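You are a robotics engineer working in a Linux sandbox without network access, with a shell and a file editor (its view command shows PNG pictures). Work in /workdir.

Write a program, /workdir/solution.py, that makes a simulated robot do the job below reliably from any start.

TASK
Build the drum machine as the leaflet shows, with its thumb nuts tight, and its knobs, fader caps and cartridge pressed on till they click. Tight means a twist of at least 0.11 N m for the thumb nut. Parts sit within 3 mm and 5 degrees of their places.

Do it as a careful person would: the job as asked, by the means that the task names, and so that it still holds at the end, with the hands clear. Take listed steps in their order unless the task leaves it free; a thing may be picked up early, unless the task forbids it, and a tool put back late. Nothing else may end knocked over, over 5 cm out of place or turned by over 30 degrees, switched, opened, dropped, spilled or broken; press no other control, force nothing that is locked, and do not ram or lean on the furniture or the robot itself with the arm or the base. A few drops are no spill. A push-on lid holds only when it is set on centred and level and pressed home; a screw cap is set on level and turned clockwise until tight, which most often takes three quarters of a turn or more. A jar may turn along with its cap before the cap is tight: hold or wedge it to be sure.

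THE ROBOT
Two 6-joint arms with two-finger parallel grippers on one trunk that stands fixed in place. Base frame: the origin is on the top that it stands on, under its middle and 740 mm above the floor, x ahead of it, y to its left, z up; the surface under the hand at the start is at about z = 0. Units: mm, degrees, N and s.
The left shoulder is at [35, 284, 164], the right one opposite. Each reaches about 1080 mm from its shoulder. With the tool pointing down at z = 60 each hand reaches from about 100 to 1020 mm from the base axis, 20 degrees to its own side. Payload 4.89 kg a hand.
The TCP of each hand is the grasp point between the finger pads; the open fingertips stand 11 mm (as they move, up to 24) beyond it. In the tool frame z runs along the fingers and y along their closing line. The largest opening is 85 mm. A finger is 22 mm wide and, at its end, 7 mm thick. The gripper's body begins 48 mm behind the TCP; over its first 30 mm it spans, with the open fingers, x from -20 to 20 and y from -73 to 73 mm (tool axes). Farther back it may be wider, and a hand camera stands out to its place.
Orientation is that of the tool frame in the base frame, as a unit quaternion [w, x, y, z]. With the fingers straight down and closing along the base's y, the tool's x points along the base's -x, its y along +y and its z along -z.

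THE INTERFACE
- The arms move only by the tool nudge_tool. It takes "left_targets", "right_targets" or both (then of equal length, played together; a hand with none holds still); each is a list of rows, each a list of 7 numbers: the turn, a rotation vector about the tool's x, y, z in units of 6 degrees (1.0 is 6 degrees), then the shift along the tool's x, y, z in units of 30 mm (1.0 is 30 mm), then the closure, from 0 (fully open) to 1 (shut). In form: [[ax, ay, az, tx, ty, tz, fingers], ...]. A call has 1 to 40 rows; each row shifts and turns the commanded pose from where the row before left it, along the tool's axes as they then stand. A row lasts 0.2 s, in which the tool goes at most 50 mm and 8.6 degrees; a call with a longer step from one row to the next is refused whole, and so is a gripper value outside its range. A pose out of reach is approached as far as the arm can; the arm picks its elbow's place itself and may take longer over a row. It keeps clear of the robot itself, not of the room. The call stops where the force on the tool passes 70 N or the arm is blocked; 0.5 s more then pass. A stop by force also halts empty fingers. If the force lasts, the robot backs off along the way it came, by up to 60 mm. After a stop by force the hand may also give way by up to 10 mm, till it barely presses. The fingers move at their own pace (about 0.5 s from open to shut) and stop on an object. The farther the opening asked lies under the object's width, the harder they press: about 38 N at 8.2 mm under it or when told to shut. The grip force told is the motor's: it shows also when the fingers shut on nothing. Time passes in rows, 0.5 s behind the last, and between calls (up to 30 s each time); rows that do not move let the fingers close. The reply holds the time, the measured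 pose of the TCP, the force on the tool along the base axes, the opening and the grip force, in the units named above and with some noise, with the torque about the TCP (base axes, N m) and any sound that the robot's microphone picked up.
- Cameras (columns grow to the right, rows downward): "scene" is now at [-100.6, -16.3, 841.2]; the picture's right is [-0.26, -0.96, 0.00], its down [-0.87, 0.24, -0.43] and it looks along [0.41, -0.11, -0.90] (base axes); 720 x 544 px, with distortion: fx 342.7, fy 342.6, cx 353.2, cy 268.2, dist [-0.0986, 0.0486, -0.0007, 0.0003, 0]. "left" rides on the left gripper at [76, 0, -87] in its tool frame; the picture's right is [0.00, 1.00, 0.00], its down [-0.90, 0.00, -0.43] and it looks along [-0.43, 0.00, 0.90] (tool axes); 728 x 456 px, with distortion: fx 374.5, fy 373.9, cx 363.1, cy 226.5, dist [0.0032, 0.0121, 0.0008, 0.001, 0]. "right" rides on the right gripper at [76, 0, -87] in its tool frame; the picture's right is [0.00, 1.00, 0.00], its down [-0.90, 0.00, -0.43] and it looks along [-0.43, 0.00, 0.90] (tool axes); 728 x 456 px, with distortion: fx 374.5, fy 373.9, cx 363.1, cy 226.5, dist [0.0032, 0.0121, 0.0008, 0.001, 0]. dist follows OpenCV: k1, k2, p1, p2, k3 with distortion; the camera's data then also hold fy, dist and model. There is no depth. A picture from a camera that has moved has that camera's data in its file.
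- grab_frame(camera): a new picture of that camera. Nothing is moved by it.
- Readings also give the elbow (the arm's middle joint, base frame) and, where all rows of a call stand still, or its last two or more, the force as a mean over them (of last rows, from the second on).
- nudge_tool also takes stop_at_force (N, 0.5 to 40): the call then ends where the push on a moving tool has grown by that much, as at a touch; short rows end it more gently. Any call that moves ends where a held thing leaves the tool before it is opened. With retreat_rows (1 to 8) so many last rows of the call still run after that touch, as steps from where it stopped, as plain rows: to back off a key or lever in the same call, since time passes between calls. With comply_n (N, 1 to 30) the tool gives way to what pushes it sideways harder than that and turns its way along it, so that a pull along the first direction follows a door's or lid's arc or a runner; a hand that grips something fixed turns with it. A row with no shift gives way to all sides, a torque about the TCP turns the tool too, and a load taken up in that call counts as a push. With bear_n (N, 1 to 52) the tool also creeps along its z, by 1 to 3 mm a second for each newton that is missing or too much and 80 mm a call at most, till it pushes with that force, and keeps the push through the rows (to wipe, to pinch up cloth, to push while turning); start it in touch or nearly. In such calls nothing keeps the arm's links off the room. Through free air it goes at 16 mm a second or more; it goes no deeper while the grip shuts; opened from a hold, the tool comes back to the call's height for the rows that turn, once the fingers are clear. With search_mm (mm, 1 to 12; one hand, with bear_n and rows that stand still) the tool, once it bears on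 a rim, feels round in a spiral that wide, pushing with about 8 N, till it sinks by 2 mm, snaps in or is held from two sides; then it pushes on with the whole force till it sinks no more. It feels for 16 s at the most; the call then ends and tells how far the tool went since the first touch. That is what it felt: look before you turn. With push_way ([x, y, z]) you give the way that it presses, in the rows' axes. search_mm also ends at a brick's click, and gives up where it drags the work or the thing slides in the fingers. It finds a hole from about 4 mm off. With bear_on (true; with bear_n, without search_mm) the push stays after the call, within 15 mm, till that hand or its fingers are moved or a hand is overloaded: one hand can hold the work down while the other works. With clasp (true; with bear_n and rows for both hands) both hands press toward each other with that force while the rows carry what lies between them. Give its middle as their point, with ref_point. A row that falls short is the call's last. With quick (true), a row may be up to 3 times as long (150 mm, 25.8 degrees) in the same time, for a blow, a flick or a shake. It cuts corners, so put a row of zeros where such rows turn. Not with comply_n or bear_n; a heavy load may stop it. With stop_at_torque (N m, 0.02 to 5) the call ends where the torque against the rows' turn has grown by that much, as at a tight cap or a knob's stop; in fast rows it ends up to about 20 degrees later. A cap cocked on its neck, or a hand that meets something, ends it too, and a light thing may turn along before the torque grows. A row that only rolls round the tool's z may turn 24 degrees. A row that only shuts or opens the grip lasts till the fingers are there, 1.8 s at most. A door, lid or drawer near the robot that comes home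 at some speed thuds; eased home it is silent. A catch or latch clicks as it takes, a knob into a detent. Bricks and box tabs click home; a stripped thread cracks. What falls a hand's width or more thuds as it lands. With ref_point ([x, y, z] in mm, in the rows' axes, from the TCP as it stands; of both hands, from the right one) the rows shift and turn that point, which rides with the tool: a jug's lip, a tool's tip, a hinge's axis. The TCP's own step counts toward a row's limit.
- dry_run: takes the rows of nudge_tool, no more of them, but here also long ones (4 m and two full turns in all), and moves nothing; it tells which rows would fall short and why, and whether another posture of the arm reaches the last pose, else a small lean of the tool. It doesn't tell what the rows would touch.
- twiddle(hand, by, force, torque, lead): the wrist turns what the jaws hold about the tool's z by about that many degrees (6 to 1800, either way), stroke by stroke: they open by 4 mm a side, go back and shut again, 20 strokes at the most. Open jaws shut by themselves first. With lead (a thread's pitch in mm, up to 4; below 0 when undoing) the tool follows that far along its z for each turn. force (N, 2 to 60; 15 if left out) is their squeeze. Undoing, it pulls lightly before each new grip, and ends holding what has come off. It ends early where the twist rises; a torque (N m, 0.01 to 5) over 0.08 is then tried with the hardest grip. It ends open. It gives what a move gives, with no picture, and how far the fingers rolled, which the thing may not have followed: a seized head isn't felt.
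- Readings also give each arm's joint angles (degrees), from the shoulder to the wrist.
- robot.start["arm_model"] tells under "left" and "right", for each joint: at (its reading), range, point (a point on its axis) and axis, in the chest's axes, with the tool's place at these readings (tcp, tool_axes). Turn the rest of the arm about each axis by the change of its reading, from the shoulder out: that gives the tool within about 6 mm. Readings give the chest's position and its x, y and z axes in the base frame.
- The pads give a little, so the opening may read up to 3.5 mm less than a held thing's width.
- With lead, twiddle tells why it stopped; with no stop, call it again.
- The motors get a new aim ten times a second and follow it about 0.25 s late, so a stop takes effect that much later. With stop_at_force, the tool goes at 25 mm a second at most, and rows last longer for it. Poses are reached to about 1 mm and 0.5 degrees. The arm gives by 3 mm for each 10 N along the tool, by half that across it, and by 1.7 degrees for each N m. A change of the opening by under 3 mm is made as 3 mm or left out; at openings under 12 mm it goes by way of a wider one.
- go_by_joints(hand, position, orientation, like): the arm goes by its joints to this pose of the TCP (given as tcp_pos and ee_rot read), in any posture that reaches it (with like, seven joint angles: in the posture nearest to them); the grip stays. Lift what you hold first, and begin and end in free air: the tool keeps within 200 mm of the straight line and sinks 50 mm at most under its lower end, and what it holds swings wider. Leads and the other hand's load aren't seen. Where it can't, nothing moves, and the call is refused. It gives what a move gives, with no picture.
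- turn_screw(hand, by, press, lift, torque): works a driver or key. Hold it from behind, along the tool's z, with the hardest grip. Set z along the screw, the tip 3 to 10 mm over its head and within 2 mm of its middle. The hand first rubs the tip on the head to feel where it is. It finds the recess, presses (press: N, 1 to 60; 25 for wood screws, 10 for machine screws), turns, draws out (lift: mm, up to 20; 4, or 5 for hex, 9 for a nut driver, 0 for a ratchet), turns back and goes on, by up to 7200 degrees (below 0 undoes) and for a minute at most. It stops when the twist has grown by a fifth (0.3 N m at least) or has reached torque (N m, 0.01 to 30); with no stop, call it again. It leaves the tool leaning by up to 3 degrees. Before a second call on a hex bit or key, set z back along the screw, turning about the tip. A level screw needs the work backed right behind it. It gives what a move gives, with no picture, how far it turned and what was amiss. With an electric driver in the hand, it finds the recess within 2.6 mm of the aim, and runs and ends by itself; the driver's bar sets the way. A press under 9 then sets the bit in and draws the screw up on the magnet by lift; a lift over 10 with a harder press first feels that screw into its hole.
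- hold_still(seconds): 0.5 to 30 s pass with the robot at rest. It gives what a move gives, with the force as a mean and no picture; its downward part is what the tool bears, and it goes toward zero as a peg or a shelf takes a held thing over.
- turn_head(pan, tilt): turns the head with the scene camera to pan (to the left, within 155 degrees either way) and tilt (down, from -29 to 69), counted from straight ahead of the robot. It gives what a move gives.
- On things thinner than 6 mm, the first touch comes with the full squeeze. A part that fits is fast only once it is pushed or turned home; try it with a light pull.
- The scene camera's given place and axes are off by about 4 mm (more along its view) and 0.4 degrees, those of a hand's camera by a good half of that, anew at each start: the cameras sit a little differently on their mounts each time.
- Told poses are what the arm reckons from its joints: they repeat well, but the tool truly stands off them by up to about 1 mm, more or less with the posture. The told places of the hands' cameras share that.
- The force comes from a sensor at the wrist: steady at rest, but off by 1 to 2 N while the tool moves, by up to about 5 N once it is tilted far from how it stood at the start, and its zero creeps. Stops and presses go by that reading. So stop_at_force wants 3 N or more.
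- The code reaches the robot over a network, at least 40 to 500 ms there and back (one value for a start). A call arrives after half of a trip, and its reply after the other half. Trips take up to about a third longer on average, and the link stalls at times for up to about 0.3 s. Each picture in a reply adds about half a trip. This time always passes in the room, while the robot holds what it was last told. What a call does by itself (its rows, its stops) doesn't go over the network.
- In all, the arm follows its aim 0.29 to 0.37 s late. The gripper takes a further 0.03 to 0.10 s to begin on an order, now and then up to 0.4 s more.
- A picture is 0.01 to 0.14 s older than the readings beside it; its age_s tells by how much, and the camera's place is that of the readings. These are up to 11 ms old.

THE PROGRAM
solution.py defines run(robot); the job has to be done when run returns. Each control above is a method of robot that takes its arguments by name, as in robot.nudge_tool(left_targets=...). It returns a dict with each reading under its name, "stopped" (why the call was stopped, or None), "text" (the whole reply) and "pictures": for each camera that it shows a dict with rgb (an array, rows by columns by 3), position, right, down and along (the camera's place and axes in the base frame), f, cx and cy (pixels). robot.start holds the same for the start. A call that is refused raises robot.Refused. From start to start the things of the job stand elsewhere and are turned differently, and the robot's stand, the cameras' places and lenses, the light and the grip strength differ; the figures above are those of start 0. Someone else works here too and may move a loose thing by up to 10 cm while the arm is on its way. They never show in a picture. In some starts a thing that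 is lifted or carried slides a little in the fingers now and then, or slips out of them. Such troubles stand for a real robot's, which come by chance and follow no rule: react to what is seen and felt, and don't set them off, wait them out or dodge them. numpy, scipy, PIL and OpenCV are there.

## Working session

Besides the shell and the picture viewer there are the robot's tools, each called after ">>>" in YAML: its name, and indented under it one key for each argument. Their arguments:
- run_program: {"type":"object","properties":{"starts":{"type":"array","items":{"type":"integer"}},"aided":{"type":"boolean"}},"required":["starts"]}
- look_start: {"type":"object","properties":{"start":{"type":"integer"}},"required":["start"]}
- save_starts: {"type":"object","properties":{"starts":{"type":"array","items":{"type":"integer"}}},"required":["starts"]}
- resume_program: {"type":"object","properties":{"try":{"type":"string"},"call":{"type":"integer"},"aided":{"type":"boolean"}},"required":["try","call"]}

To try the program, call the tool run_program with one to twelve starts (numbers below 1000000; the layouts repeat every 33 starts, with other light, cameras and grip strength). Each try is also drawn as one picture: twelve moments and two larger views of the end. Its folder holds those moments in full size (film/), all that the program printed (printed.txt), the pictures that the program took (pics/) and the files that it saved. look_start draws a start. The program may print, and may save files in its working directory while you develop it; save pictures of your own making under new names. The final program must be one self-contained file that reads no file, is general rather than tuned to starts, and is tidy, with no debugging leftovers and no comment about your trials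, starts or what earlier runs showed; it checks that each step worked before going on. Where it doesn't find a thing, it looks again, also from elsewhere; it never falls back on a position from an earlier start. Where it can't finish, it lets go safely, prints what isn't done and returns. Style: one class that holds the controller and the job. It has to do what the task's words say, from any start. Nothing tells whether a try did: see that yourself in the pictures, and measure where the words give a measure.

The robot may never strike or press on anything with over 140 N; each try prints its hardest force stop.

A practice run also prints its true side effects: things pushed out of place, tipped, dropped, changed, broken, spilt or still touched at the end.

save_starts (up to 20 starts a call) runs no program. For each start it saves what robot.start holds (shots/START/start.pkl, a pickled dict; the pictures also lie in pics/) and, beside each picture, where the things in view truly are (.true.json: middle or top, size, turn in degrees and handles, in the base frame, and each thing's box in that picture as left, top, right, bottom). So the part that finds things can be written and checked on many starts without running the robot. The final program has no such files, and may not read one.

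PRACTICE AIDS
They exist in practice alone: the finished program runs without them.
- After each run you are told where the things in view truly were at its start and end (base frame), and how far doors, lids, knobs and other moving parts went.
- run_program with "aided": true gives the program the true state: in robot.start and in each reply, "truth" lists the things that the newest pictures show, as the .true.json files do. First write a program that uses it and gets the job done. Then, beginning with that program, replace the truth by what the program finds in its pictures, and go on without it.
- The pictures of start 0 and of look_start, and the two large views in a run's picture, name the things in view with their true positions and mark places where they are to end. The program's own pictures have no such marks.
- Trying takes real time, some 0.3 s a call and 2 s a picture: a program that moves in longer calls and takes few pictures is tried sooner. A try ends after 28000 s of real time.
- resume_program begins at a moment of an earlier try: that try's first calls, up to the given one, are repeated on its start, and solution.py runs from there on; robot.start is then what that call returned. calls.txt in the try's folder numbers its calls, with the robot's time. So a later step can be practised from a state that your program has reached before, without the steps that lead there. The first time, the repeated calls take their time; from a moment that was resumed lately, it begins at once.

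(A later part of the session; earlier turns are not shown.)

```bash
cd /workdir && cat src/c_see.py src/d_kit.py
```

```text
# ---------------------------------------------------------------- pictures

MOUNT = shift(75.8, 0, -87.7) @ turn(y=-25.5) @ turn(z=90)


def told_pose(picture):
    left, _, right = np.linalg.svd(np.column_stack([picture["right"], picture["down"], picture["along"]]))
    pose = shift(*picture["position"])
    pose[:3, :3] = left @ right
    return pose


def make_view(picture, pose):
    lens = np.array([[picture["f"], 0, picture["cx"]], [0, picture["fy"], picture["cy"]], [0, 0, 1]])
    rgb = np.asarray(picture["rgb"], np.float32)
    return SimpleNamespace(rgb=rgb, pose=pose, lens=lens, dist=np.array(picture["dist"], float),
                           hidden=np.zeros(rgb.shape[:2], bool))


def project(view, points):
    """The pixels of these points; those behind or far beside the camera land outside the picture."""
    local = (np.asarray(points, float) - view.pose[:3, 3]) @ view.pose[:3, :3]
    depth = np.maximum(local[..., 2], 1e-3)
    x, y = np.clip(local[..., 0] / depth, -2, 2), np.clip(local[..., 1] / depth, -2, 2)
    k1, k2, p1, p2, k3 = view.dist
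    r2 = x * x + y * y
    gain = 1 + r2 * (k1 + r2 * (k2 + r2 * k3))
    bent = np.stack([x * gain + 2 * p1 * x * y + p2 * (r2 + 2 * x * x),
                     y * gain + 2 * p2 * x * y + p1 * (r2 + 2 * y * y)], -1)
    return bent * np.diag(view.lens)[:2] + view.lens[:2, 2]


def on_level(view, pixels, z):
    """Where the rays of these pixels meet the level z."""
    plain = cv2.undistortPoints(np.asarray(pixels, float).reshape(-1, 1, 2), view.lens, view.dist).reshape(-1, 2)
    rays = np.column_stack([plain, np.ones(len(plain))]) @ view.pose[:3, :3].T
    return view.pose[:3, 3] + rays * ((z - view.pose[2, 3]) / np.minimum(rays[:, 2:], -0.05))


def covered(view, blocks, margin=3):
    """The mask of the pixels that these convex blocks cover."""
    mask = np.zeros(view.hidden.shape, np.uint8)
    for block in blocks:
        cv2.fillConvexPoly(mask, cv2.convexHull(np.round(project(view, block)).astype(np.int32)), 1)
    return cv2.dilate(mask, np.ones((2 * margin + 1, 2 * margin + 1), np.uint8)) > 0


def sample(image, pixels, outside=0):
    pixels = np.asarray(pixels, np.float32).reshape(len(pixels), -1, 2)
    return cv2.remap(np.asarray(image, np.float32), pixels[..., 0], pixels[..., 1], cv2.INTER_LINEAR,
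                     borderValue=outside)


# ---------------------------------------------------------------- fitting edges
# An edge is a row of a point, its direction, and the side from which it is seen (zero: any).

def line_edges(start, end, count, side=(0, 0, 0)):
    start, end = np.array(start, float), np.array(end, float)
    points = start + (end - start) * np.linspace(0, 1, count + 2)[1:-1, None]
    return np.hstack([points, np.tile([*unit(end - start), *side], (count, 1))])


def ring_edges(x, y, z, radius, count, facing=0):
    angle = np.arange(count) * 2 * np.pi / count
    out = np.column_stack([np.cos(angle), np.sin(angle), np.zeros(count)])
    return np.hstack([[x, y, z] + radius * out, np.cross(UP, out), facing * out])


def frame_edges(x, y, z, half_x, half_y, facing=0, pitch=6.0):
    """A rectangle; with facing 1 its sides count only from without, with -1 only from within."""
    corners = [np.array([x + a * half_x, y + b * half_y, z]) for a, b in ((-1, -1), (1, -1), (1, 1), (-1, 1))]
    return np.vstack([line_edges(a, b, max(1, int(np.linalg.norm(b - a) / pitch)), facing * np.cross(unit(b - a), UP))
                      for a, b in zip(corners, corners[1:] + corners[:1])])


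def moved_edges(pose, edges):
    return np.hstack([apply(pose, edges[:, :3]), edges[:, 3:6] @ pose[:3, :3].T, edges[:, 6:] @ pose[:3, :3].T])


def edges_in_sight(view, edges, hidden):
    """Which edges can be seen, their pixels and their normals in the picture."""
    pixels = project(view, edges[:, :3])
    along = unit(project(view, edges[:, :3] + 0.1 * edges[:, 3:6]) - pixels)
    turned_to = (unit(view.pose[:3, 3] - edges[:, :3]) * edges[:, 6:]).sum(1)
    seen = ((turned_to > 0.02) | ~edges[:, 6:].any(1)) & (sample(hidden, pixels, 1)[:, 0] < 0.1)
    seen &= ((pixels > 6) & (pixels < np.array(hidden.shape[::-1]) - 7)).all(1)
    return seen, pixels[seen], along[seen] @ [[0, -1], [1, 0]]


def nearest_contrast(image, pixels, normals, reach):
    """How far along each normal the best edge lies, and whether there is one. In a one-channel image only falls count."""
    steps = np.arange(-reach - 3, reach + 3.01, 0.5)
    line = pixels[:, None] + normals[:, None] * steps[:, None]
    across = (normals @ [[0, 1], [-1, 0]])[:, None]
    profile = sum(sample(image, line + k * across) for k in (-1.2, 0, 1.2)) / 3
    if image.ndim == 2:
        slope = -5 * gaussian_filter1d(profile, 1.3, axis=1, order=1)
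    else:
        slope = np.linalg.norm(gaussian_filter1d(np.sqrt(profile + 8), 1.3, axis=1, order=1), axis=2)
    before, here, after = slope[:, 5:-7], slope[:, 6:-6], slope[:, 7:-5]
    merit = here * ((here >= before) & (here >= after)) * np.exp(-0.5 * (steps[6:-6] / reach) ** 2)
    rows, best = np.arange(len(pixels)), merit.argmax(1)
    a, b, c = before[rows, best], here[rows, best], after[rows, best]
    return steps[6:-6][best] + 0.25 * (a - c) / np.minimum(a - 2 * b + c, -1e-6), merit[rows, best] > 0.15


def nudged(pose, change):
    return pose @ shift(*change[:3]) @ turn(*change[3:6])


def outline(view, blocks, pose):
    """The edges of the silhouette of a body of convex blocks, with their normals outward."""
    pixels = [project(view, apply(pose, block)).astype(np.float32) for block in blocks]
    hulls = [cv2.convexHull(corners, clockwise=False, returnPoints=False)[:, 0] for corners in pixels]
    rows = []
    for index, (block, corners, hull) in enumerate(zip(blocks, pixels, hulls)):
        others = [pixels[k][hulls[k]] for k in range(len(blocks)) if k != index]
        for a, b in zip(hull, np.roll(hull, -1)):
            count = min(int(np.linalg.norm(corners[b] - corners[a]) / 3) + 1, 30)
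            for t in (np.arange(count) + 0.5) / count:
                spot = corners[a] + t * (corners[b] - corners[a])
                if all(cv2.pointPolygonTest(other, spot.tolist(), False) < 0 for other in others):
                    rows.append([*(block[a] + t * (block[b] - block[a])), *unit(block[b] - block[a]), 0, 0, 0])
    return np.array(rows).reshape(-1, 9)


def fit_edges(view, model, pose, spread, reaches=(8, 5, 3, 2, 2), hidden=None, paint=None):
    """Moves a model, within about spread (mm and degrees along its axes), till its edges lie on the picture's.

    The model is an array of edges or, with a paint (a map of one colour), a list of blocks whose outline is used.
    Gives the pose, and the share and the count of the edges in sight that were met."""
    hidden = view.hidden if hidden is None else hidden
    change = np.zeros(7)
    prior = np.diag(1 / np.square([*spread, 1e-3 if paint is None else 0.4]))
    fit = SimpleNamespace(pose=pose, share=0.0, count=0)
    for reach in reaches:
        now = nudged(pose, change)
        edges = model if paint is None else outline(view, model, now)
        seen, pixels, normals = edges_in_sight(view, moved_edges(now, edges), hidden)
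        if seen.sum() < 10:
            return SimpleNamespace(pose=pose, share=0.0, count=0)
        offsets, found = nearest_contrast(view.rgb if paint is None else paint, pixels, normals, reach)
        offsets -= change[6] - (0 if paint is None else 0.3)
        slopes = [((project(view, apply(nudged(pose, change[:6] + 0.01 * axis), edges[seen, :3])) - pixels)
                   * normals).sum(1) / 0.01 for axis in np.eye(6)]
        slopes, step = np.column_stack(slopes + [np.ones(len(pixels))]), np.zeros(7)
        for scale in (0.6, 0.4, 0.3, 0.25, 0.25, 0.25):
            weights = found / (1 + ((offsets - slopes @ step) / (scale * reach)) ** 2) ** 2
            step = np.linalg.solve(slopes.T @ (slopes * weights[:, None]) + prior,
                                   slopes.T @ (weights * offsets) - prior @ change)
        change = change + step
        good = found & (np.abs(offsets - slopes @ step) < 0.8)
        fit = SimpleNamespace(pose=nudged(pose, change), share=good.mean(), count=good.sum())
    return fit


def fit_mount(sightings):
    """Where the camera sits on the hand, from pairs of the tool's pose and the case's pose before the camera."""
    first = sightings[0][0] @ MOUNT @ sightings[0][1]
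    level = flat(*first[:2, 3], heading(first))

    def misses(x):
        errors = [inverse(nudged(level, x[6:])) @ tool @ nudged(MOUNT, x) @ seen for tool, seen in sightings]
        return np.concatenate([np.r_[error[:3, 3] / 0.35, rotvec(error) / 0.12] for error in errors]
                              + [x / [1.5, 1.5, 2.5, 0.2, 0.2, 0.2, 20, 20, 0.5, 0.1, 0.1, 5]])

    return nudged(MOUNT, least_squares(misses, np.zeros(12), loss="soft_l1", f_scale=2.0).x)


# ---------------------------------------------------------------- colours
# A tint is log(red / green) and log(blue / green), less the table's, so that light and cast drop out.

TINTS = {"red": (0.88, 0.17), "yellow": (0.05, -0.8), "green": (-0.9, -0.29), "blue": (-0.6, 0.8)}


def weigh_colours(view, wood=None):
    """Adds the maps of tint, light and bare table to a view. Gives the table's tint, sought near wood."""
    logs = np.log(cv2.GaussianBlur(view.rgb, (0, 0), 0.7) + 6)
    tint, light = logs[..., ::2] - logs[..., 1:2], logs.max(2)
    some = tint[::4, ::4][~view.hidden[::4, ::4]]
    if wood is None:
        counts, red, blue = np.histogram2d(*some.T, bins=20, range=[[-0.1, 0.5], [-0.75, -0.15]])
        row, column = np.unravel_index(cv2.GaussianBlur(counts, (3, 3), 0).argmax(), counts.shape)
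        wood = np.array([red[row], blue[column]]) + 0.015
    for _ in range(3):
        near = some[np.linalg.norm(some - wood, axis=1) < 0.07]
        wood = np.median(near, 0) if len(near) > 1000 else wood
    view.tint = (tint - wood).astype(np.float32)
    woody = (np.linalg.norm(cv2.blur(view.tint, (3, 3)), axis=2) < 0.13) & ~view.hidden
    usual = np.median(light[woody]) if woody.sum() > 5000 else np.median(light)
    weights = (woody & (light > usual - 0.7)).astype(np.float32)
    view.light = light - (cv2.blur(light * weights, (91, 91)) + 0.02 * usual) / (cv2.blur(weights, (91, 91)) + 0.02)
    view.table = woody & (view.light > -0.6)
    view.paints = {}
    return wood


def paint_of(view, colour):
    """A map that is about 1 on this colour and about 0 on the table."""
    if colour in view.paints:
        return view.paints[colour]
    red, blue = view.tint[..., 0], view.tint[..., 1]
    if colour == "black":
        paint = np.minimum(0.35 * np.clip(2.6 * blue - 1.6 * red, 0, 1) - 0.6 * view.light, 0.3 - 1.5 * view.light)
        paint -= 3 * np.maximum(np.hypot(red, blue) - 0.5, 0)
    elif colour == "orange":
        paint = np.minimum(2.0 * red, -2.6 * blue).clip(0, 1) * np.clip(2.0 + 2.0 * view.light, 0, 1)
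        for contour in cv2.findContours((paint > 0.7).astype(np.uint8), cv2.RETR_EXTERNAL, cv2.CHAIN_APPROX_NONE)[0]:
            paint = np.maximum(paint, cv2.fillConvexPoly(np.zeros_like(paint), cv2.convexHull(contour), 0.9))
    else:
        a, b = TINTS[colour]
        paint = (a * red + b * blue - np.abs(b * red - a * blue)) / (a * a + b * b)
        if colour == "yellow":
            paint = np.maximum(paint, np.minimum(2 * view.light - 0.5, 1.5 - 5 * blue))
    view.paints[colour] = np.clip(paint, 0, 1.2).astype(np.float32)
    return view.paints[colour]


def blobs(view, colour):
    """The patches of one colour: their middle, hull, area and how much of their border is bare table."""
    mask = cv2.morphologyEx(((paint_of(view, colour) > 0.42) & ~view.hidden).astype(np.uint8), cv2.MORPH_OPEN,
                            np.ones((3, 3), np.uint8))
    found = []
    for contour in cv2.findContours(mask, cv2.RETR_EXTERNAL, cv2.CHAIN_APPROX_NONE)[0]:
        hull = cv2.convexHull(contour)
        moments = cv2.moments(hull)
        if not 50 < moments["m00"] < 40000:
            continue
        middle = np.array([moments["m10"], moments["m01"]]) / moments["m00"]
        rim = contour[:, 0] + 5 * unit(contour[:, 0] - middle)
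        found.append(SimpleNamespace(middle=middle, hull=hull[:, 0].astype(float), area=moments["m00"],
                                     bare=sample(view.table, rim).mean(), cut=sample(view.hidden, rim, 1).mean()))
    return found


# ---------------------------------------------------------------- the kit
# Case and panel share a frame: x along the long side, y to the back, z up from the underside.

COLOURS = ("red", "yellow", "green", "blue")
COLUMNS = (-92.0, -48.0, -4.0, 40.0)
WELL_ROWS = (-11.0, -55.0)
POT_ROW = 50.0
STUDS = ((-130.0, 70.0), (130.0, -70.0), (130.0, 70.0), (-130.0, -70.0))
LEVERS = ((75.0, -45.0), (103.0, -20.0))
SOCKET = (84.0, 50.0)
BOARD, PANEL_SEAT, PANEL_THICKNESS = 14.0, 34.0, 3.0


def block(half_x, half_y, bottom, top, x=0.0, y=0.0):
    return np.array([(x + a * half_x, y + b * half_y, z) for z in (bottom, top) for a in (-1, 1) for b in (-1, 1)])


def drum(radius, bottom, top, x=0.0, y=0.0, count=24):
    return np.vstack([ring_edges(x, y, z, radius, count)[:, :3] for z in (bottom, top)])


CASE_EDGES = np.vstack(
    [ring_edges(x, y, BOARD, 9, 12) for x in COLUMNS for y in WELL_ROWS]
    + [frame_edges(x, y, 18.8, 16.5, 16.5) for x in COLUMNS for y in WELL_ROWS]
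    + [frame_edges(-26, -33, 18.8, 87, 43)]
    + [frame_edges(x, POT_ROW, z, 8, 8, facing, 5) for x in COLUMNS for z, facing in ((14.4, 1), (27.7, -1))]
    + [frame_edges(x, -32, 27.6, 5, 32) for x, _ in LEVERS]
    + [line_edges((-140, side * 84.6, 33.8), (140, side * 84.6, 33.8), 28, (0, -side, 0)) for side in (-1, 1)]
    + [line_edges((side * 154.7, -80, 32.8), (side * 154.7, 80, 32.8), 16, (-side, 0, 0)) for side in (-1, 1)])
PANEL_EDGES = np.vstack(
    [ring_edges(x, POT_ROW, PANEL_THICKNESS, 16, 24) for x in COLUMNS]
    + [frame_edges(x, 10, PANEL_THICKNESS, 18, 2) for x in COLUMNS]
    + [frame_edges(x, y, PANEL_THICKNESS, 15.1, 15.1, 1) for x in COLUMNS for y in WELL_ROWS]
    + [ring_edges(x, y, PANEL_THICKNESS, 3.25, 8, 1) for x, y in STUDS]
    + [frame_edges(x, -32, PANEL_THICKNESS, 2.6, 25.5, 1) for x, _ in LEVERS]
    + [frame_edges(*SOCKET, PANEL_THICKNESS, 22.1, 6.1, 1), frame_edges(0, 0, PANEL_THICKNESS, 145, 85, -1, 10)])

# Each part as convex blocks about its own axis, and the ways in which it can rest.
SHAPES = {"pad": [block(15.7, 15.7, 0, 4), np.vstack([block(13.65, 13.65, 4, 26), block(11, 11, 5, 30)])],
          "knob": [np.vstack([drum(10.3, 0, 2), drum(8.6, 17, 18)[24:]])],
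          "nut": [drum(9.3, 5.8, 15), drum(5.5, 0, 5.8)],
          "cap": [np.vstack([block(12, 7, 0, 10.4), block(9, 6, 11, 16.6)])],
          "cartridge": [block(20, 5.3, 0, 42)]}
STANDING = np.eye(4)
CAP_LYING = shift(y=8, z=7) @ turn(x=90)
IN_HOLDER = shift(z=4.3)
AS_LAID_OUT = {"pad": [STANDING], "knob": [STANDING], "nut": [STANDING], "cap": [CAP_LYING, STANDING],
               "cartridge": [IN_HOLDER]}
YAW_PERIOD = {"pad": 90, "knob": 1, "nut": 1, "cap": 360, "cartridge": 180}
KINDS_OF = {"red": ("pad", "knob"), "yellow": ("pad", "knob", "nut"), "green": ("pad", "knob"),
            "blue": ("pad", "knob"), "black": ("cap",), "orange": ("cartridge",)}
COMPASS = ring_edges(0, 0, 0, 1, 20)[:, :2]


# ---------------------------------------------------------------- finding things in a view

def find_unit(view, edges, height):
    """The case or the panel, from two of its four coloured marks at this height; or None."""
    marks = []
    for x, colour in zip(COLUMNS, COLOURS):
        for blob in blobs(view, colour):
            spot = on_level(view, blob.middle, height)[0]
            width = np.ptp(on_level(view, blob.hull, height)[:, :2] @ COMPASS.T, axis=0)
            if blob.bare < 0.5 and 10 < width.min() and width.max() < 44:
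                marks.append((x, spot))
    best = None
    for (x, spot), (other_x, other) in itertools.combinations(marks, 2):
        way = other - spot
        if x == other_x or abs(np.linalg.norm(way) - (other_x - x)) > 6:
            continue
        guess = flat(*spot[:2], np.degrees(np.arctan2(way[1], way[0]))) @ shift(-x, -POT_ROW)
        if best is not None and apart(guess, best.pose)[0] < 15 and apart(guess, best.pose)[1] < 8:
            continue
        fit = fit_edges(view, edges, guess, [5, 5, 1.5, 0.2, 0.2, 3], (9, 6, 4, 3, 2, 2))
        if fit.share > 0.6 and fit.count > (120 if best is None else best.count):
            best = fit
    return best


def visible_blocks(kind, rest):
    blocks = [apply(rest, piece) for piece in SHAPES[kind]]
    return [np.maximum(piece, [-99, -99, 15]) for piece in blocks] if rest is IN_HOLDER else blocks


def match_part(view, blob, kind, colour, rest, floor=0.0):
    """The pose in which a part of this kind, resting so, explains the blob best; or None."""
    blocks = visible_blocks(kind, rest)
    corners = np.vstack(blocks)
    spot = on_level(view, blob.middle, floor + corners[:, 2].min() + np.ptp(corners[:, 2]) / 2)[0]
    scale = view.lens[0, 0] / np.linalg.norm(spot - view.pose[:3, 3])
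    period = YAW_PERIOD[kind] if lean(rest) < 30 else 360
    guesses = [flat(*spot[:2], yaw, floor) for yaw in range(0, period, 10)]
    misses = ((blob.hull @ COMPASS.T).max(0) + 1.2
              - (project(view, [apply(guess, corners) for guess in guesses]) @ COMPASS.T).max(1))
    slides = misses @ COMPASS / 10
    errors = np.sqrt(np.mean((misses - slides @ COMPASS.T) ** 2, axis=1))
    best, tipping = None, 3.0 if rest is IN_HOLDER else 0.01
    for index in range(len(guesses)):
        if errors[index] > min(errors[index - 1], errors[(index + 1) % len(errors)], 1.0 + 1.8 * scale):
            continue
        here, there = on_level(view, [blob.middle, blob.middle + slides[index]], spot[2])
        fit = fit_edges(view, blocks, shift(*(there - here)) @ guesses[index], [3, 3, 0.01, tipping, 0.01, 10],
                        (4, 3, 2, 2), paint=paint_of(view, colour))
        merit = fit.share - 0.15 * errors[index] / (1 + scale)
        if fit.share > 0.5 and (best is None or merit > best.merit):
            level = flat(*apply(fit.pose, [0, 0, 36 * (rest is IN_HOLDER)])[:2], heading(fit.pose), floor)
            best = SimpleNamespace(kind=kind, colour=colour, pose=level @ rest, merit=merit, scale=scale)
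    return best


def label_forward(view, pose):
    """The cartridge's pose with the label on its front, or None if the view shows neither broad face."""
    if unit(view.pose[:3, 3] - apply(pose, [0, 0, 28])) @ pose[:3, 1] > 0:
        pose = pose @ turn(z=180)
    if unit(view.pose[:3, 3] - apply(pose, [0, 0, 28])) @ pose[:3, 1] > -0.3:
        return None
    face = apply(pose, [(x, -6, z) for x in range(-10, 11, 4) for z in (24, 27, 30)])
    return pose if np.median(sample(view.tint[..., 1], project(view, face))) > -0.3 else pose @ turn(z=180)


def has_bore(view, pose):
    """Whether the middle of this part's top is much darker than the ring around it."""
    middle = sample(view.light, project(view, apply(pose, ring_edges(0, 0, 15, 1, 6)[:, :3]))).mean()
    return middle < np.median(sample(view.light, project(view, apply(pose, ring_edges(0, 0, 15, 6, 12)[:, :3])))) - 0.3


def find_parts(view):
    """The loose parts that stand or lie on the bare table in a view."""
    parts = []
    for colour, kinds in KINDS_OF.items():
        for blob in blobs(view, colour):
            if blob.cut > 0.1 or blob.bare < {"orange": 0.0, "black": 0.6}.get(colour, 0.35):
                continue
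            matches = [match_part(view, blob, kind, colour, rest) for kind in kinds for rest in AS_LAID_OUT[kind]]
            matches = [match for match in matches if match is not None]
            if any(match.kind == "nut" and has_bore(view, match.pose) for match in matches):
                matches = [match for match in matches if match.kind == "nut"]
            else:
                matches = [match for match in matches if match.kind != "nut"]
            if matches:
                part = max(matches, key=lambda match: match.merit)
                turned = label_forward(view, part.pose) if part.kind == "cartridge" else part.pose
                part.pose, part.oriented = part.pose if turned is None else turned, turned is not None
                parts.append(part)
    return parts
```

```bash
cd /workdir && cat src/e_room.py src/x_debug.py
```

```text
# ---------------------------------------------------------------- the room, as a map of heights

CELL, MAP_CORNER, MAP_SIZE = 2.0, np.array([-160.0, -1100.0]), (880, 480)
MAP_POINTS = np.dstack([*np.meshgrid(MAP_CORNER[0] + CELL * np.arange(MAP_SIZE[1]),
                                     MAP_CORNER[1] + CELL * np.arange(MAP_SIZE[0])), np.zeros(MAP_SIZE)])
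HANDLES = [block(6, 34, 0, 36, x) for x in (-131, 131)]
PANEL_BLOCKS = [block(145, 85, 0, PANEL_THICKNESS)] + HANDLES
CASE_BLOCKS = ([block(155, 85, 0, 19)] + [block(155, 2, 0, 34, y=y) for y in (-83, 83)]
               + [block(5, 85, 0, 34, x) for x in (-150, 150)] + [drum(3, 19, 50, x, y, 8) for x, y in STUDS]
               + [drum(3, 19, 50, x, POT_ROW, 8) for x in COLUMNS] + [block(1.5, 4, 19, 49, x, y) for x, y in LEVERS])
HOLDER_BLOCK = block(40, 27, -5, 12)


def cells(points):
    return (np.asarray(points)[..., :2] - MAP_CORNER) / CELL


def bare_table(view):
    """The cells of the map that this view shows as bare table."""
    pixels = project(view, MAP_POINTS[::2, ::2])
    sure = cv2.erode(view.table.astype(np.uint8), np.ones((3, 3), np.uint8))
    return cv2.resize(sample(sure, pixels), MAP_SIZE[::-1], interpolation=cv2.INTER_NEAREST) > 0.9


def stamp(blocks):
    heights = np.zeros(MAP_SIZE, np.float32)
    for corners in sorted(blocks, key=lambda corners: corners[:, 2].max()):
        hull = cv2.convexHull(np.round(cells(corners) * 16).astype(np.int32))
        cv2.fillConvexPoly(heights, hull, float(corners[:, 2].max()), shift=4)
    return heights


def spread_out(heights, margin):
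    size = 2 * int(margin / CELL) + 1
    return cv2.dilate(heights, cv2.getStructuringElement(cv2.MORPH_ELLIPSE, (size, size)))


def map_room(bare, blocks, known_blocks):
    """Heights, without and with a margin. What is neither table nor known may rise steeply away from the robot."""
    x, y = MAP_POINTS[..., 0], MAP_POINTS[..., 1]
    known = bare | (spread_out(stamp(known_blocks), 10) > 0) | (x < 130) | (np.hypot(x - ARM_BASE[0], np.abs(y) + ARM_BASE[1]) < 130)
    unknown = cv2.morphologyEx((~known).astype(np.uint8), cv2.MORPH_OPEN, np.ones((19, 19), np.uint8)) > 0
    run = x - np.maximum.accumulate(np.where(unknown, -1e3, x), axis=1)
    heights = np.maximum(stamp(blocks), unknown * np.minimum(10 + 1.7 * run, 280)).astype(np.float32)
    return SimpleNamespace(tight=heights, wide=spread_out(heights, 6))


def filled(blocks, count=5):
    """Points along all the edges and diagonals of these blocks."""
    along = np.linspace(0, 1, count)[:, None]
    return np.unique(np.vstack([a + along * (b - a) for corners in blocks
                                for a, b in itertools.combinations(corners, 2)]).round(1), axis=0)


@functools.cache
def hand_points(opening):
    body = [drum(42, z, z - 20, count=16) for z in (-75, -115, -155, -195, -235)] + [drum(55, -270, -300, count=16)]
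    return np.vstack([filled(hand_blocks(opening) + [block(25, 24, -118, -72, 80)])] + body)


def arm_points(hand, pose):
    """Points a little under the wrist and the forearm."""
    joints = arm_joints(hand, pose)
    if joints is None:
        return np.empty((0, 3))
    links = capsules(hand, joints)[5:8, None, None]
    axis = links[..., :3] + np.linspace(0, 1, 4)[:, None, None] * (links[..., 3:6] - links[..., :3])
    return (axis + links[..., 6:] * np.vstack([-UP, ring_edges(0, 0, -0.7, 0.7, 6)[:, :3]]) - 15 * UP).reshape(-1, 3)


def bulk(hand, pose, opening):
    return np.vstack([apply(pose, hand_points(opening)), arm_points(hand, pose)])


def crowding(room, points):
    """The cost of bringing these points down to where they are."""
    spots, z = cells(points)[:, None], points[:, 2]
    tight, wide = sample(room.tight, spots, 280)[:, 0], sample(room.wide, spots, 280)[:, 0]
    return 6 * max(0.0, (tight - z).max()) + 0.5 * max(0.0, (wide + 6 * (z > 25) - z).max())


# ---------------------------------------------------------------- ways through the air

CARRY = 140.0
PARKS = {hand: [as_right(hand, arm_links([pan, -25, 65, 40, 90, pan]).tool) for pan in (25, -10, 55, -45)]
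         for hand in HANDS}
PARKED_BODIES = {hand: [body_at(hand, [pose]) for pose in PARKS[hand]] for hand in HANDS}


def other_hand(hand):
    return HANDS[1 - HANDS.index(hand)]


def reach_cost(hand, poses, margin):
    """The cost of these poses for the arm, with the other one parked as best it can be."""
    own = min(own_clearance(hand, pose) for pose in poses)
    if own < margin:
        return np.inf
    body = body_at(hand, poses)
    other = max(gap(body, parked) for parked in PARKED_BODIES[other_hand(hand)])
    return max(0.0, 25 - own) + max(0.0, 20 - other) if other >= margin else np.inf


def way_through_air(hand, start, goal, room, opening):
    """Poses from start to goal: straight if that is clear, else swung about the arm's base, else higher."""
    swung = route(hand, start, goal)
    if swung is None:
        return [goal]
    along = np.linspace(0, 1, len(swung) + 1)[1:]
    straight = start[:3, 3] + along[:, None] * (goal[:3, 3] - start[:3, 3])
    best = None
    for rise, swing in itertools.product((0, 70), (0, 0.5, 1, 1.5)):
        poses = [shift(*(1 - swing) * (point - pose[:3, 3])) @ raised(pose, rise * min(1, 4 * np.sin(np.pi * t)))
                 for pose, point, t in zip(swung, straight, along)]
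        cost = max((3 * max(0, 15 - own_clearance(hand, pose)) + crowding(room, bulk(hand, pose, opening) - 35 * UP)
                    for pose in poses[:-1]), default=0)
        if best is None or cost < best[0] - 3:
            best = cost, poses
        if cost < 3:
            break
    return best[1]


def free_spots(room):
    """A few roomy places on the table that both hands reach."""
    x, y = MAP_POINTS[..., 0], MAP_POINTS[..., 1]
    merit = np.minimum(CELL * cv2.distanceTransform((room.tight == 0).astype(np.uint8), cv2.DIST_L2, 5), 70)
    merit -= 0.03 * np.hypot(x - 330, y) + np.maximum(np.abs(x - 330) - 130, 0) + np.maximum(np.abs(y) - 200, 0)
    spots = []
    for _ in range(4):
        spots.append(MAP_POINTS[np.unravel_index(merit.argmax(), MAP_SIZE)][:2])
        merit -= 25 * (np.hypot(x - spots[-1][0], y - spots[-1][1]) < 70)
    return spots


# ---------------------------------------------------------------- grips and fits
# For each kind: its width across each axis that it can be taken by, the height of the point to hold, how far the
# fingertips go past that point and how near they may come to its foot, the step of turn that leaves it alike, and
# how high over its seat it meets the rim of its fit and where it comes to rest without force.

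KINDS = {"pad": SimpleNamespace(widths={0: 28}, middle=24, past=6, foot=13, period=90, rim=5, rest=0, snaps=False),
         "nut": SimpleNamespace(widths={0: 20}, middle=11, past=3, foot=3, period=20, rim=13, rest=5, snaps=False),
         "knob": SimpleNamespace(widths={0: 20}, middle=11, past=5, foot=5, period=20, rim=12, rest=1.6, snaps=True),
         "cap": SimpleNamespace(widths={0: 24, 1: 14}, middle=8, past=4, foot=3, period=180, rim=11, rest=1.2, snaps=True),
         "cartridge": SimpleNamespace(widths={1: 10}, middle=33, past=6, foot=24, period=180, rim=20, rest=3, snaps=True)}


def alike(kind, pose):
    """The poses in which a part of this kind has the same shape."""
    return [pose @ turn(z=yaw) for yaw in range(0, 360, KINDS[kind].period)]


def nearest_alike(kind, pose, other):
    if lean(pose) > 30:
        return pose
    if kind in ("knob", "nut"):
        return pose @ turn(z=heading(inverse(pose) @ other))
    return min(alike(kind, pose), key=lambda twin: apart(twin, other)[1])


def upright_grips(kind, tilts=(0, -12, 12, -24, 24, -36)):
    """The ways to hold a standing part: the tool's pose in its frame, the width there and a cost."""
    rule, grips = KINDS[kind], []
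    for tilt, (axis, width), yaw in itertools.product(tilts, rule.widths.items(), range(0, 360, rule.period)):
        angle = np.radians(abs(tilt))
        past = min(rule.past, (rule.middle - rule.foot - 11 * np.sin(angle)) / np.cos(angle))
        pose = flat(0, 0, yaw + 90 * (1 - axis), rule.middle) @ DOWN @ turn(y=tilt) @ shift(z=past - tip_reach(width))
        grips.append(SimpleNamespace(pose=pose, width=width, cost=0.7 * abs(tilt)))
    return grips


def lying_grips(part, slants=(15, 25)):
    """The ways to hold a part that lies on its side, with the hand slanted toward the part's top."""
    rule, grips = KINDS[part.kind], []
    for slant in slants:
        angle, width = np.radians(abs(slant)), rule.widths[0]
        past = min(5.0, (part.pose[2, 3] - 2 - 11 * np.sin(angle)) / np.cos(angle))
        pose = flat(0, 0, 90, max(11, rule.middle - 6)) @ DOWN @ turn(y=90 - slant) @ shift(z=past - tip_reach(width))
        grips.append(SimpleNamespace(pose=pose, width=width, cost=0.2 * abs(slant)))
    return grips


def set_down_poses(kind, spots, tips=(0,)):
    """Poses on the table, tipped toward the side by these angles, each with a cost."""
    poses = []
    for tip, spot, yaw in itertools.product(tips, spots, range(0, 360, 30)):
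        low = apply(turn(x=tip), np.vstack(SHAPES[kind]))[:, 2].min()
        poses.append((flat(*spot, yaw, -low) @ turn(x=tip), 0.4 * (tip % 90)))
    return poses


def placed(pose, blocks):
    return [apply(pose, corners) for corners in blocks]


def part_blocks(part):
    with_holder = part.kind == "cartridge" and lean(part.pose) < 30 and part.pose[2, 3] < 10
    return placed(part.pose, SHAPES[part.kind] + ([HOLDER_BLOCK] if with_holder else []))


def pose_cost(hand, pose, opening, room):
    """The cost of lowering the hand from the carrying height to this pose."""
    cost = crowding(room, bulk(hand, pose, opening))
    return cost + reach_cost(hand, [pose, at_height(pose, CARRY)], 2) if cost < 200 else np.inf


def plan_carry(part, grips, goals, room, idle=(), sweep=(0,)):
    """The cheapest hand, grip and goal for carrying a part, or None. At the goal the hand must roll through sweep."""
    costs, best = {}, None

    def cost_at(hand, pose, opening):
        key = hand, opening, (pose.round(2) + 0.0).tobytes()
        if key not in costs:
            costs[key] = pose_cost(hand, pose, opening, room)
        return costs[key]

    for grip, hand in itertools.product(grips, HANDS):
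        fixed, pick = grip.cost + 4 * (hand in idle), part.pose @ grip.pose
        if best is not None and fixed >= best.cost:
            continue
        pick_cost = cost_at(hand, pick, grip.width + 12)
        for goal, goal_cost in goals:
            cost, limit = fixed + pick_cost + goal_cost, 150 if best is None else best.cost
            if cost < limit:
                cost += max(cost_at(hand, goal @ grip.pose @ turn(z=roll), grip.width + 6) for roll in sweep)
            if cost < limit:
                cost += 0.02 * abs(arm_joints(hand, pick)[5] - arm_joints(hand, goal @ grip.pose)[5])
            if cost < limit:
                best = SimpleNamespace(part=part, hand=hand, grip=grip.pose, width=grip.width, goal=goal, cost=cost,
                                       pick_cost=pick_cost, seat=None)
    return best


def cheapest(plans):
    return min((plan for plan in plans if plan is not None), key=lambda plan: plan.cost, default=None)


# ---------------------------------------------------------------- carrying the panel
# Held at a handle's corner, with the bar and one leg between the fingers, the panel hangs level from one hand.

PANEL_CARRY, HANDLE_WIDTH = 70.0, 8.0
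PANEL_GRIPS = [flat(x, y, yaw, 33) @ DOWN for x in (-131, 131) for y in (-22, 22) for yaw in (90, 270)]
PANEL_POINTS = frame_edges(0, 0, -10, 145, 85, pitch=15)[:, :3]
PANEL_CAPSULES = np.array([[-145, y, 0, 145, y, 0, 4] for y in (-83, 0, 83)]
                          + [[x, -half, z, x, half, z, 5] for side in (-1, 1)
                             for x, half, z in ((side * 143, 85, 0), (side * 131, 30, 31))], float)


def panel_ways(start, end):
    """Ways for the panel through the air: either way round, turning early or late, and more or less far out."""
    spin, t = wrap(heading(end) - heading(start)), np.linspace(0, 1, 15)[:, None]
    a, b = start[:2, 3], end[:2, 3]
    bends = [((a + b) / 2 + [out, 0], abs(out)) for out in (0, 80, 160, 260, -80)] + [([b[0] + 120, a[1]], 200)]
    for spin, (bend, detour), (first, last) in itertools.product((spin, spin - np.copysign(360, spin)), bends,
                                                                 ((0, 1), (0, 0.6), (0.4, 1), (0.25, 0.75))):
        spots = (1 - t) ** 2 * a + 2 * t * (1 - t) * bend + t ** 2 * b
        yaws = heading(start) + spin * np.clip((t[:, 0] - first) / (last - first), 0, 1)
        yield 0.01 * (abs(spin) + detour), [flat(*spot, yaw, PANEL_CARRY) for spot, yaw in zip(spots, yaws)]


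def panel_way_cost(hand, grip, way):
    """The cost of a way for the arm that holds the panel by this grip."""
    least, roll = np.inf, None
    for pose in way:
        own = own_clearance(hand, pose @ grip)
        if own < 2:
            return np.inf
        joints = arm_joints(hand, pose @ grip)
        if roll is not None and abs(joints[5] - roll) > 90:
            return np.inf
        plate = np.hstack([apply(pose, PANEL_CAPSULES[:, :6].reshape(-1, 3)).reshape(-1, 6), PANEL_CAPSULES[:, 6:]])
        least, roll = min(least, own + 10, gap(plate, np.vstack([capsules(hand, joints)[7:], MAST]))), joints[5]
    return 2 * max(0.0, 30 - least) if least > 5 else np.inf


def plan_panel(start, end, room):
    """The cheapest hand, grip and way for taking the panel from start to end, or None."""
    ways = sorted(((cost + max(crowding(room, apply(pose, PANEL_POINTS)) for pose in way), way)
                   for cost, way in panel_ways(start, end)), key=lambda pair: pair[0])
    best = None
    for hand, grip in itertools.product(HANDS, PANEL_GRIPS):
        ends = pose_cost(hand, start @ grip, 30, room) + reach_cost(hand, [end @ grip], 2)
        for cost, way in ways:
            if ends + cost >= (best.cost if best else 300):
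                break
            cost += ends + panel_way_cost(hand, grip, way)
            if cost < (best.cost if best else 300):
                best = SimpleNamespace(hand=hand, grip=grip, way=way, width=HANDLE_WIDTH, cost=cost)
    return best


def plan_standing_up(part, room, idle):
    """A plan that stands a lying part on its foot or, failing that, lays it where this can be done."""
    spots, grips = free_spots(room), lying_grips(part)
    plan = plan_carry(part, grips, set_down_poses(part.kind, spots, (0, 10, 20)), room, idle)
    if plan is not None and plan.cost < 30:
        return plan
    goals = [(pose, 20 + min(pose_cost(hand, pose @ grips[0].pose, grips[0].width + 12, room) for hand in HANDS))
             for pose, _ in set_down_poses(part.kind, spots[:2], [90])]
    upright = lying_grips(part, (0, -15, 15))
    upright += [SimpleNamespace(pose=grip.pose @ turn(z=180), width=grip.width, cost=grip.cost) for grip in upright]
    return cheapest([plan, plan_carry(part, upright, goals, room, idle)])


import pickle, zlib, base64, time, traceback
np.set_printoptions(suppress=True, precision=1, linewidth=170)
def six(T): return np.r_[T[:3,3],rotvec(turn(z=-heading(T))@T)[:2],heading(T)]
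def tsix(T): return six(T@DOWN)
class Spy:
    def __init__(s,r,n): s.r=r; s.n=n; s.start=r.start; s.Refused=r.Refused
    def __getattr__(s,k):
        f=getattr(s.r,k)
        def g(**a):
            s.n+=1; r=f(**a); s.last=r
            o={k:(round(float(v),2) if isinstance(v,float) else v) for k,v in a.items() if not k.endswith('targets')}
            h='left' if 'left_targets' in a or a.get('hand')=='left' else 'right'
            o.pop('push_way',0);o.pop('hand',0)
            if k!='grab_frame' and (VERBOSE or (r.get('stopped') and 'changed by as much' not in r['stopped']) or 'bear_n' in o or k!='nudge_tool' or 'sound' in r['text'].lower() or 'heard' in r['text'].lower()):
                known=[a+b for a in HANDS for b in ('_tcp_pos','_ee_rot','_wrist_force','_moment','_width','_gripper_force','_joint angles','_elbow',"_mean force"," joints allow a turn about the tool's z of")]+['stopped','text','clock','chest position','chest axes','head pan, tilt','truth','pictures']
                print('   #%d'%s.n,k[:5],h[0],o,r[h+'_tcp_pos'],'F',r[h+'_wrist_force'],'w',r[h+'_width'],(r.get('stopped') or '')[:CUT],{k[-60:]:str(v)[:200] for k,v in r.items() if k not in known and not k.startswith(('stopped in','stops so','hardest'))} or '')
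            return r
        return g
class Debug(DrumMachineBuilder):
    def __init__(s,robot):
        st=pickle.loads(zlib.decompress(base64.b64decode(STATE))) if STATE else None
        super().__init__(Spy(robot,st['n'] if st else 0)) if not st else None
        s.step=0
        if st:
            vars(s).update(st['vars']); s.robot=Spy(robot,st['n']);s.sounds=''
            for p in s.loose: p.oriented=getattr(p,'oriented',p.kind!='cartridge')
    def checkpoint(s,name):
        v={k:x for k,x in vars(s).items() if k!='robot'};v['reading']={k:x for k,x in v['reading'].items() if k!='pictures'}
        open('state_%s.b64'%name,'wb').write(base64.b64encode(zlib.compress(pickle.dumps(dict(n=s.robot.n,vars=v)))))
    def look(s,hand):
        v=super().look(hand)
        d={k:x for k,x in vars(v).items() if k in('pose','lens','dist','tool')}
        d.update(rgb=v.rgb.astype(np.uint8),hand=hand,width=s.width(hand),wood=s.wood[hand],case=s.case,panel=s.panel,fitted=s.fitted,truth=s.robot.last.get('truth'),plan=getattr(s,'plan',None))
        pickle.dump(d,open('v%04d.pkl'%s.robot.n,'wb'))
        return v
    def take(s,plan):
        s.plan=plan
        print(' take #%d'%s.robot.n,plan.part.colour,plan.part.kind,plan.hand,six(plan.part.pose),'cost %.0f'%plan.cost,'' if plan.seat is not None else 'RELAY %s'%tsix(plan.goal@plan.grip),'tool',tsix(plan.part.pose@plan.grip)[3:])
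        r=super().take(plan)
        if not r: print('  take FAILED #%d'%s.robot.n,s.width(plan.hand))
        return r
    def sight_held(s,plan,view):
        f=super().sight_held(plan,view);d=inverse(view.tool)@f.pose
        print('  held #%d'%s.robot.n,d[:3,3],rotvec(d),'%.2f %d'%(f.share,f.count),'case',six(s.case)[[0,1,2,5]],[(np.round(apply(inverse(view.tool@inverse(plan.grip)),t['centre'])-[0,0,t['size'][2]/2*(t['tilt']<30)],1),t['tilt']) for t in s.robot.last.get('truth',[]) if plan.part.kind in t['name'] and t['centre'][2]>75])
        return f
    def panel_in_hand(s,hand,grip):
        g=super().panel_in_hand(hand,grip);T=s.tool(hand)
        print('  panel in hand #%d'%s.robot.n,hand,None if g is None else (tsix(g),six(T@inverse(g))),[(t['centre'],t['yaw'],t['tilt']) for t in s.robot.last.get('truth',[]) if 'panel' in t['name']],'case',six(s.case))
        return g
    def note(s,*a): print('  note #%d'%s.robot.n,*[round(x,1) if isinstance(x,float) else x for x in a])
    def calibrate(s,hand):
        super().calibrate(hand);d=inverse(MOUNT)@s.mount[hand];print(' mount',hand,d[:3,3],rotvec(d)*10)
    def fly(s,hand,goal,**k):
        r=super().fly(hand,goal,**k)
        if not r: print('  fly FAILED #%d'%s.robot.n,hand,tsix(goal),tsix(s.tool(hand)))
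        return r
    def steps(s):
        for i,(name,f) in enumerate(super().steps()):
            if i<s.step: continue
            if i>=UNTIL: return
            s.step=i;s.checkpoint('%02d'%i)
            print('== %d %s #%d t=%.0f cpu=%.0f'%(i,name,s.robot.n,s.reading['clock'],time.process_time()))
            yield name,f
        s.step=99;s.checkpoint('end')
def run(robot):
    s=Debug(robot)
    try: script(s)
    except Exception: traceback.print_exc(file=__import__('sys').stdout)
    s.checkpoint('last');print('END #%d t=%.0f'%(s.robot.n,s.reading['clock']))
def script(s):
    for name,f in s.steps(): f()
```

```bash
cd /workdir && cat dev.py mock.py e2.py; ls runs; ls runs/022_start3
```

```text
import glob,pickle,sys,time
open('/tmp/all.py','w').write(''.join(open(f).read() for f in sorted(glob.glob('/workdir/src/[a-g]_*.py'))));exec(compile(open('/tmp/all.py').read(),'/tmp/all.py','exec'))
from geo import tile
np.set_printoptions(suppress=True,precision=2,linewidth=150)
def hview(e,fix=np.zeros(6)):
    (tag,rd),c,r=e;p=r['pictures'][c];tool=told_pose(p)@inverse(MOUNT);tool[:3,3]=rd[c+'_tcp_pos']
    v=make_view(p,nudged(tool@MOUNT,fix));v.tool=tool;v.hidden=covered(v,[apply(tool,b) for b in hand_blocks(rd[c+'_width'])]);return v
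def draw(v,E=None,pose=None,zoom=1,pts=None,hid=None):
    im=cv2.resize((255*(v.rgb/255)**.75).astype(np.uint8),None,fx=zoom,fy=zoom,interpolation=cv2.INTER_CUBIC)
    if E is not None:
        s,px,n=edges_in_sight(v,moved_edges(pose,E),v.hidden if hid is None else hid);o,f=nearest_contrast(v.rgb,px,n,2)
        for u,g in zip((px+.5)*zoom-.5,f&(abs(o)<.7)): cv2.circle(im,(int(u[0]*16),int(u[1]*16)),16,(0,255,255) if g else (255,0,255),-1,cv2.LINE_AA,4)
    if pts is not None:
        for u in (pts+.5)*zoom-.5: cv2.circle(im,(int(u[0]*16),int(u[1]*16)),10,(255,0,255),-1,cv2.LINE_AA,4)
    return im
def ld(n): return pickle.load(open(glob.glob(f'/workdir/runs/{n}_*/pics.pkl')[0],'rb'))
def six(T): return np.r_[T[:3,3],rotvec(turn(z=-heading(T))@T)[:2],heading(T)]
from scipy.optimize import least_squares
def refine(model,d0,views,poses,spread=[3,3,2,.5,.5,1],reaches=(4,3,2,2),pr=.05):
    keys=list(d0);nk=len(keys);x=np.r_[list(d0.values()),np.zeros(6*len(views))].astype(float);x0=x.copy()
    for reach in reaches:
        E=model(dict(zip(keys,x)));obs=[]
        for i,v in enumerate(views):
            s,px,n=edges_in_sight(v,moved_edges(nudged(poses[i],x[nk+6*i:nk+6*i+6]),E),v.hidden);o,f=nearest_contrast(v.rgb,px,n,reach);obs.append((np.flatnonzero(s)[f],(px+n*o[:,None])[f],n[f]))
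        def g(x):
            E=model(dict(zip(keys,x)))
            return np.concatenate([((project(v,apply(nudged(poses[i],x[nk+6*i:nk+6*i+6]),E[s,:3]))-q)*n).sum(1) for i,(v,(s,q,n)) in enumerate(zip(views,obs))]+[(x-x0)[:nk]*pr,x[nk:]/np.tile(spread,len(views))])
        r=g(x);J=np.stack([(g(x+1e-4*e)-r)/1e-4 for e in np.eye(len(x))],1)
        for k in range(6):
            r=g(x);w=1/(1+(r/(reach*.25))**2);w[-len(x):]=1;x=x-np.linalg.solve(J.T@(J*w[:,None]),J.T@(w*r))
    print({k:round(float(v),2) for k,v in zip(keys,x)},np.median(abs(r)))
    return dict(zip(keys,x)),[nudged(p,x[nk+6*i:nk+6*i+6]) for i,p in enumerate(poses)]
import json
SURVEYS={int(p.split('start')[1].split('/')[0]):p for p in sorted(glob.glob('/workdir/runs/01[12]_*/pics.pkl'))}
def truth(k): return json.load(open(f'/workdir/shots/{k%33}/pics/000_scene.true.json'))['things']
def refine_sil(model,d0,views,pose,colour,spread=[1,1,.4,.01,.01,3],pr=.2,reaches=(6,4,3,2,2),lean_=0.01):
    keys=list(d0);nk=len(keys);x=np.r_[list(d0.values()),-.6,np.zeros(6),np.zeros(6*len(views))].astype(float);x0=x.copy()
    PO=lambda x,i:nudged(nudged(pose,x[nk+1:nk+7]),x[nk+7+6*i:nk+13+6*i])
    for reach in reaches:
        B=model(dict(zip(keys,x)));obs=[]
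        D=[np.vstack(model(dict(zip(keys,x[:nk]+1e-3*e))))-np.vstack(B) for e in np.eye(nk)];A=np.vstack(B)
        for i,v in enumerate(views):
            E=outline(v,B,PO(x,i));s,px,n=edges_in_sight(v,moved_edges(PO(x,i),E),v.hidden);o,f=nearest_contrast(paint_of(v,colour or v.colour),px,n,reach)
            E=E[s][f];rel=A[None]-E[:,None,:3];al=(rel*E[:,None,3:6]).sum(2);on=np.linalg.norm(rel-al[...,None]*E[:,None,3:6],axis=2)<1e-5
            ia=np.where(on&(al<0),al,-1e9).argmax(1);ib=np.where(on&(al>=0),al,1e9).argmin(1);r=np.arange(len(E));t=(-al[r,ia]/(al[r,ib]-al[r,ia]))[:,None]
            obs.append((ia,ib,t,(px+n*o[:,None])[f],n[f]))
        def g(x):
            A=np.vstack(model(dict(zip(keys,x))))
            return np.concatenate([((project(v,apply(PO(x,i),A[ia]*(1-t)+A[ib]*t))-q)*n).sum(1)+x[nk] for i,(v,(ia,ib,t,q,n)) in enumerate(zip(views,obs))]+[(x-x0)[:nk]*(pr if reach<5 else 9),(x-x0)[nk:nk+7]/[.3,9,9,.01,lean_,.01,20],x[nk+7:]/np.tile(spread,len(views))])
        r=g(x);J=np.stack([(g(x+1e-4*e)-r)/1e-4 for e in np.eye(len(x))],1)
        for k in range(6):
            r=g(x);w=1/(1+(r/(reach*.3))**2);w[-len(x):]=1;x=x-np.linalg.solve(J.T@(J*w[:,None]),J.T@(w*r))
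    print({k:round(float(v),2) for k,v in zip(keys,x)},x[nk:nk+7],np.median(abs(r)).round(2),x[nk+7:].reshape(-1,6)[:,2])
    out=[]
    for i,v in enumerate(views):
        B=model(dict(zip(keys,x)));px=project(v,apply(PO(x,i),outline(v,B,PO(x,i))[:,:3]));c=px.mean(0).astype(int);r=int(abs(px-c).max()+6)
        out.append(cv2.resize(draw(v,zoom=3,pts=px)[max(0,c[1]-r)*3:(c[1]+r)*3,max(0,c[0]-r)*3:(c[0]+r)*3],(200,200),interpolation=cv2.INTER_AREA))
    return out

def vload(run,n):
    d=pickle.load(open(glob.glob(f'/workdir/runs/{run}*/v{n:04d}.pkl')[0],'rb'));v=SimpleNamespace(**d);v.rgb=v.rgb.astype(np.float32)
    v.hidden=np.zeros(v.rgb.shape[:2],bool);v.hidden=covered(v,placed(v.tool,hand_blocks(v.width)));weigh_colours(v,v.wood);return v
def vlist(run): return sorted(int(f[-8:-4]) for f in glob.glob(f'/workdir/runs/{run}*/v????.pkl'))
def crop(v,P,r=60,zoom=3,pts=None,E=None,pose=None):
    c=project(v,P).astype(int);im=draw(v,E,pose,zoom=zoom,pts=pts);im=np.pad(im,((r*zoom*2,)*2,(r*zoom*2,)*2,(0,0)));c=np.clip(c,-r,[728+r,456+r])
    return im[(c[1]+r)*zoom:(c[1]+3*r)*zoom,(c[0]+r)*zoom:(c[0]+3*r)*zoom]
def state(run,name):
    import zlib,base64
    return pickle.loads(zlib.decompress(base64.b64decode(open(glob.glob(f'/workdir/runs/{run}*/state_{name}.b64')[0]).read())))
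# kinematic mock: replays stored survey pictures for the survey, then blank pictures; only for catching crashes
from dev import *
class R:
    Refused=RuntimeError
    def __init__(s,k):
        s.start=pickle.load(open(f'shots/{k%33}/start.pkl','rb'));s.d=dict(s.start);s.T={};s.P=pickle.load(open(SURVEYS[k],'rb'));s.i=0
        for h in HANDS:
            q=s.d[h+'_ee_rot'];T=shift(*s.d[h+'_tcp_pos']);T[:3,:3]=Rotation.from_quat(q[1:]+q[:1]).as_matrix();s.T[h]=T
    def nudge_tool(s,left_targets=None,right_targets=None,**k):
        h='left' if left_targets else 'right'
        for r in left_targets or right_targets:
            s.T[h]=s.T[h]@shift(*np.array(r[3:6])*30)@turn(*np.array(r[:3])*6);s.d['clock']+=.2
        q=Rotation.from_matrix(s.T[h][:3,:3]).as_quat()
        s.d=dict(s.d,stopped=None,text='');s.d.update({h+'_tcp_pos':list(s.T[h][:3,3]),h+'_ee_rot':[q[3],*q[:3]],h+'_width':85*(1-r[6])});return s.d
    def grab_frame(s,camera):
        e=s.P[min(s.i,4)];s.i+=1;return dict(pictures={camera:e[2]['pictures'][e[1]]},stopped=None)
if __name__=='__main__':
    b=DrumMachineBuilder(R(int(sys.argv[1])));t=time.time();b.survey();print(time.time()-t,six(b.case),six(b.panel),len(b.loose))
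    for p in b.loose:
        t=time.time();seat={'pad':shift(-92,-55,14),'nut':shift(130,-70,37),'knob':shift(40,50,40),'cap':shift(103,-20,40),'cartridge':shift(84,50,20)}[p.kind]
        pl=b.plan_part(p,seat)
        print(p.colour,p.kind,six(p.pose)[[0,1,5]],'%.2f'%p.merit,pl and (pl.hand,round(pl.cost),round(pl.pick_cost),round(lean(pl.grip)),pl.seat is None and six(pl.goal)),'%.1fs'%(time.time()-t))
def script(s):
    global VERBOSE
    s.survey()
    for p in [p for p in s.loose if p.kind=='cap'][:2]:
        for _ in range(2):
            plan=s.plan_part(p,shift(75,-45,38))
            if s.take(plan): break
        h=plan.hand;pose=plan.goal@plan.grip;s.bring(plan,plan.goal);s.look(h);VERBOSE=1
        s.move(h,[raised(pose,65)]);s.feel(h,raised(pose,-1),slack=4);s.look(h);s.grip(h,plan.width+6);s.look(h);s.move(h,[raised(s.aim[h],12)],step=6);s.look(h);VERBOSE=0;s.rise(h);s.look(h)
002_start1
004_start3
005_start3
006_start3
007_start3
008_start3
009_start3
010_start3
011_start0
011_start12
012_start10
012_start19
012_start24
012_start27
012_start31
012_start5
013_start3
014_start3
015_start3
016_start3
017_start3
018_start3
019_start3
020_start3
021_start3
022_start3
calls.txt
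film
film.png
pics
printed.txt
solution.py
state_last.b64
v0005.pkl
v0007.pkl
v0010.pkl
v0013.pkl
v0015.pkl
v0017.pkl
v0019.pkl
v0021.pkl
v0023.pkl
v0026.pkl
v0036.pkl
v0039.pkl
v0041.pkl
v0043.pkl
v0045.pkl
v0047.pkl
v0057.pkl
v0061.pkl
v0063.pkl
v0065.pkl
v0067.pkl
```

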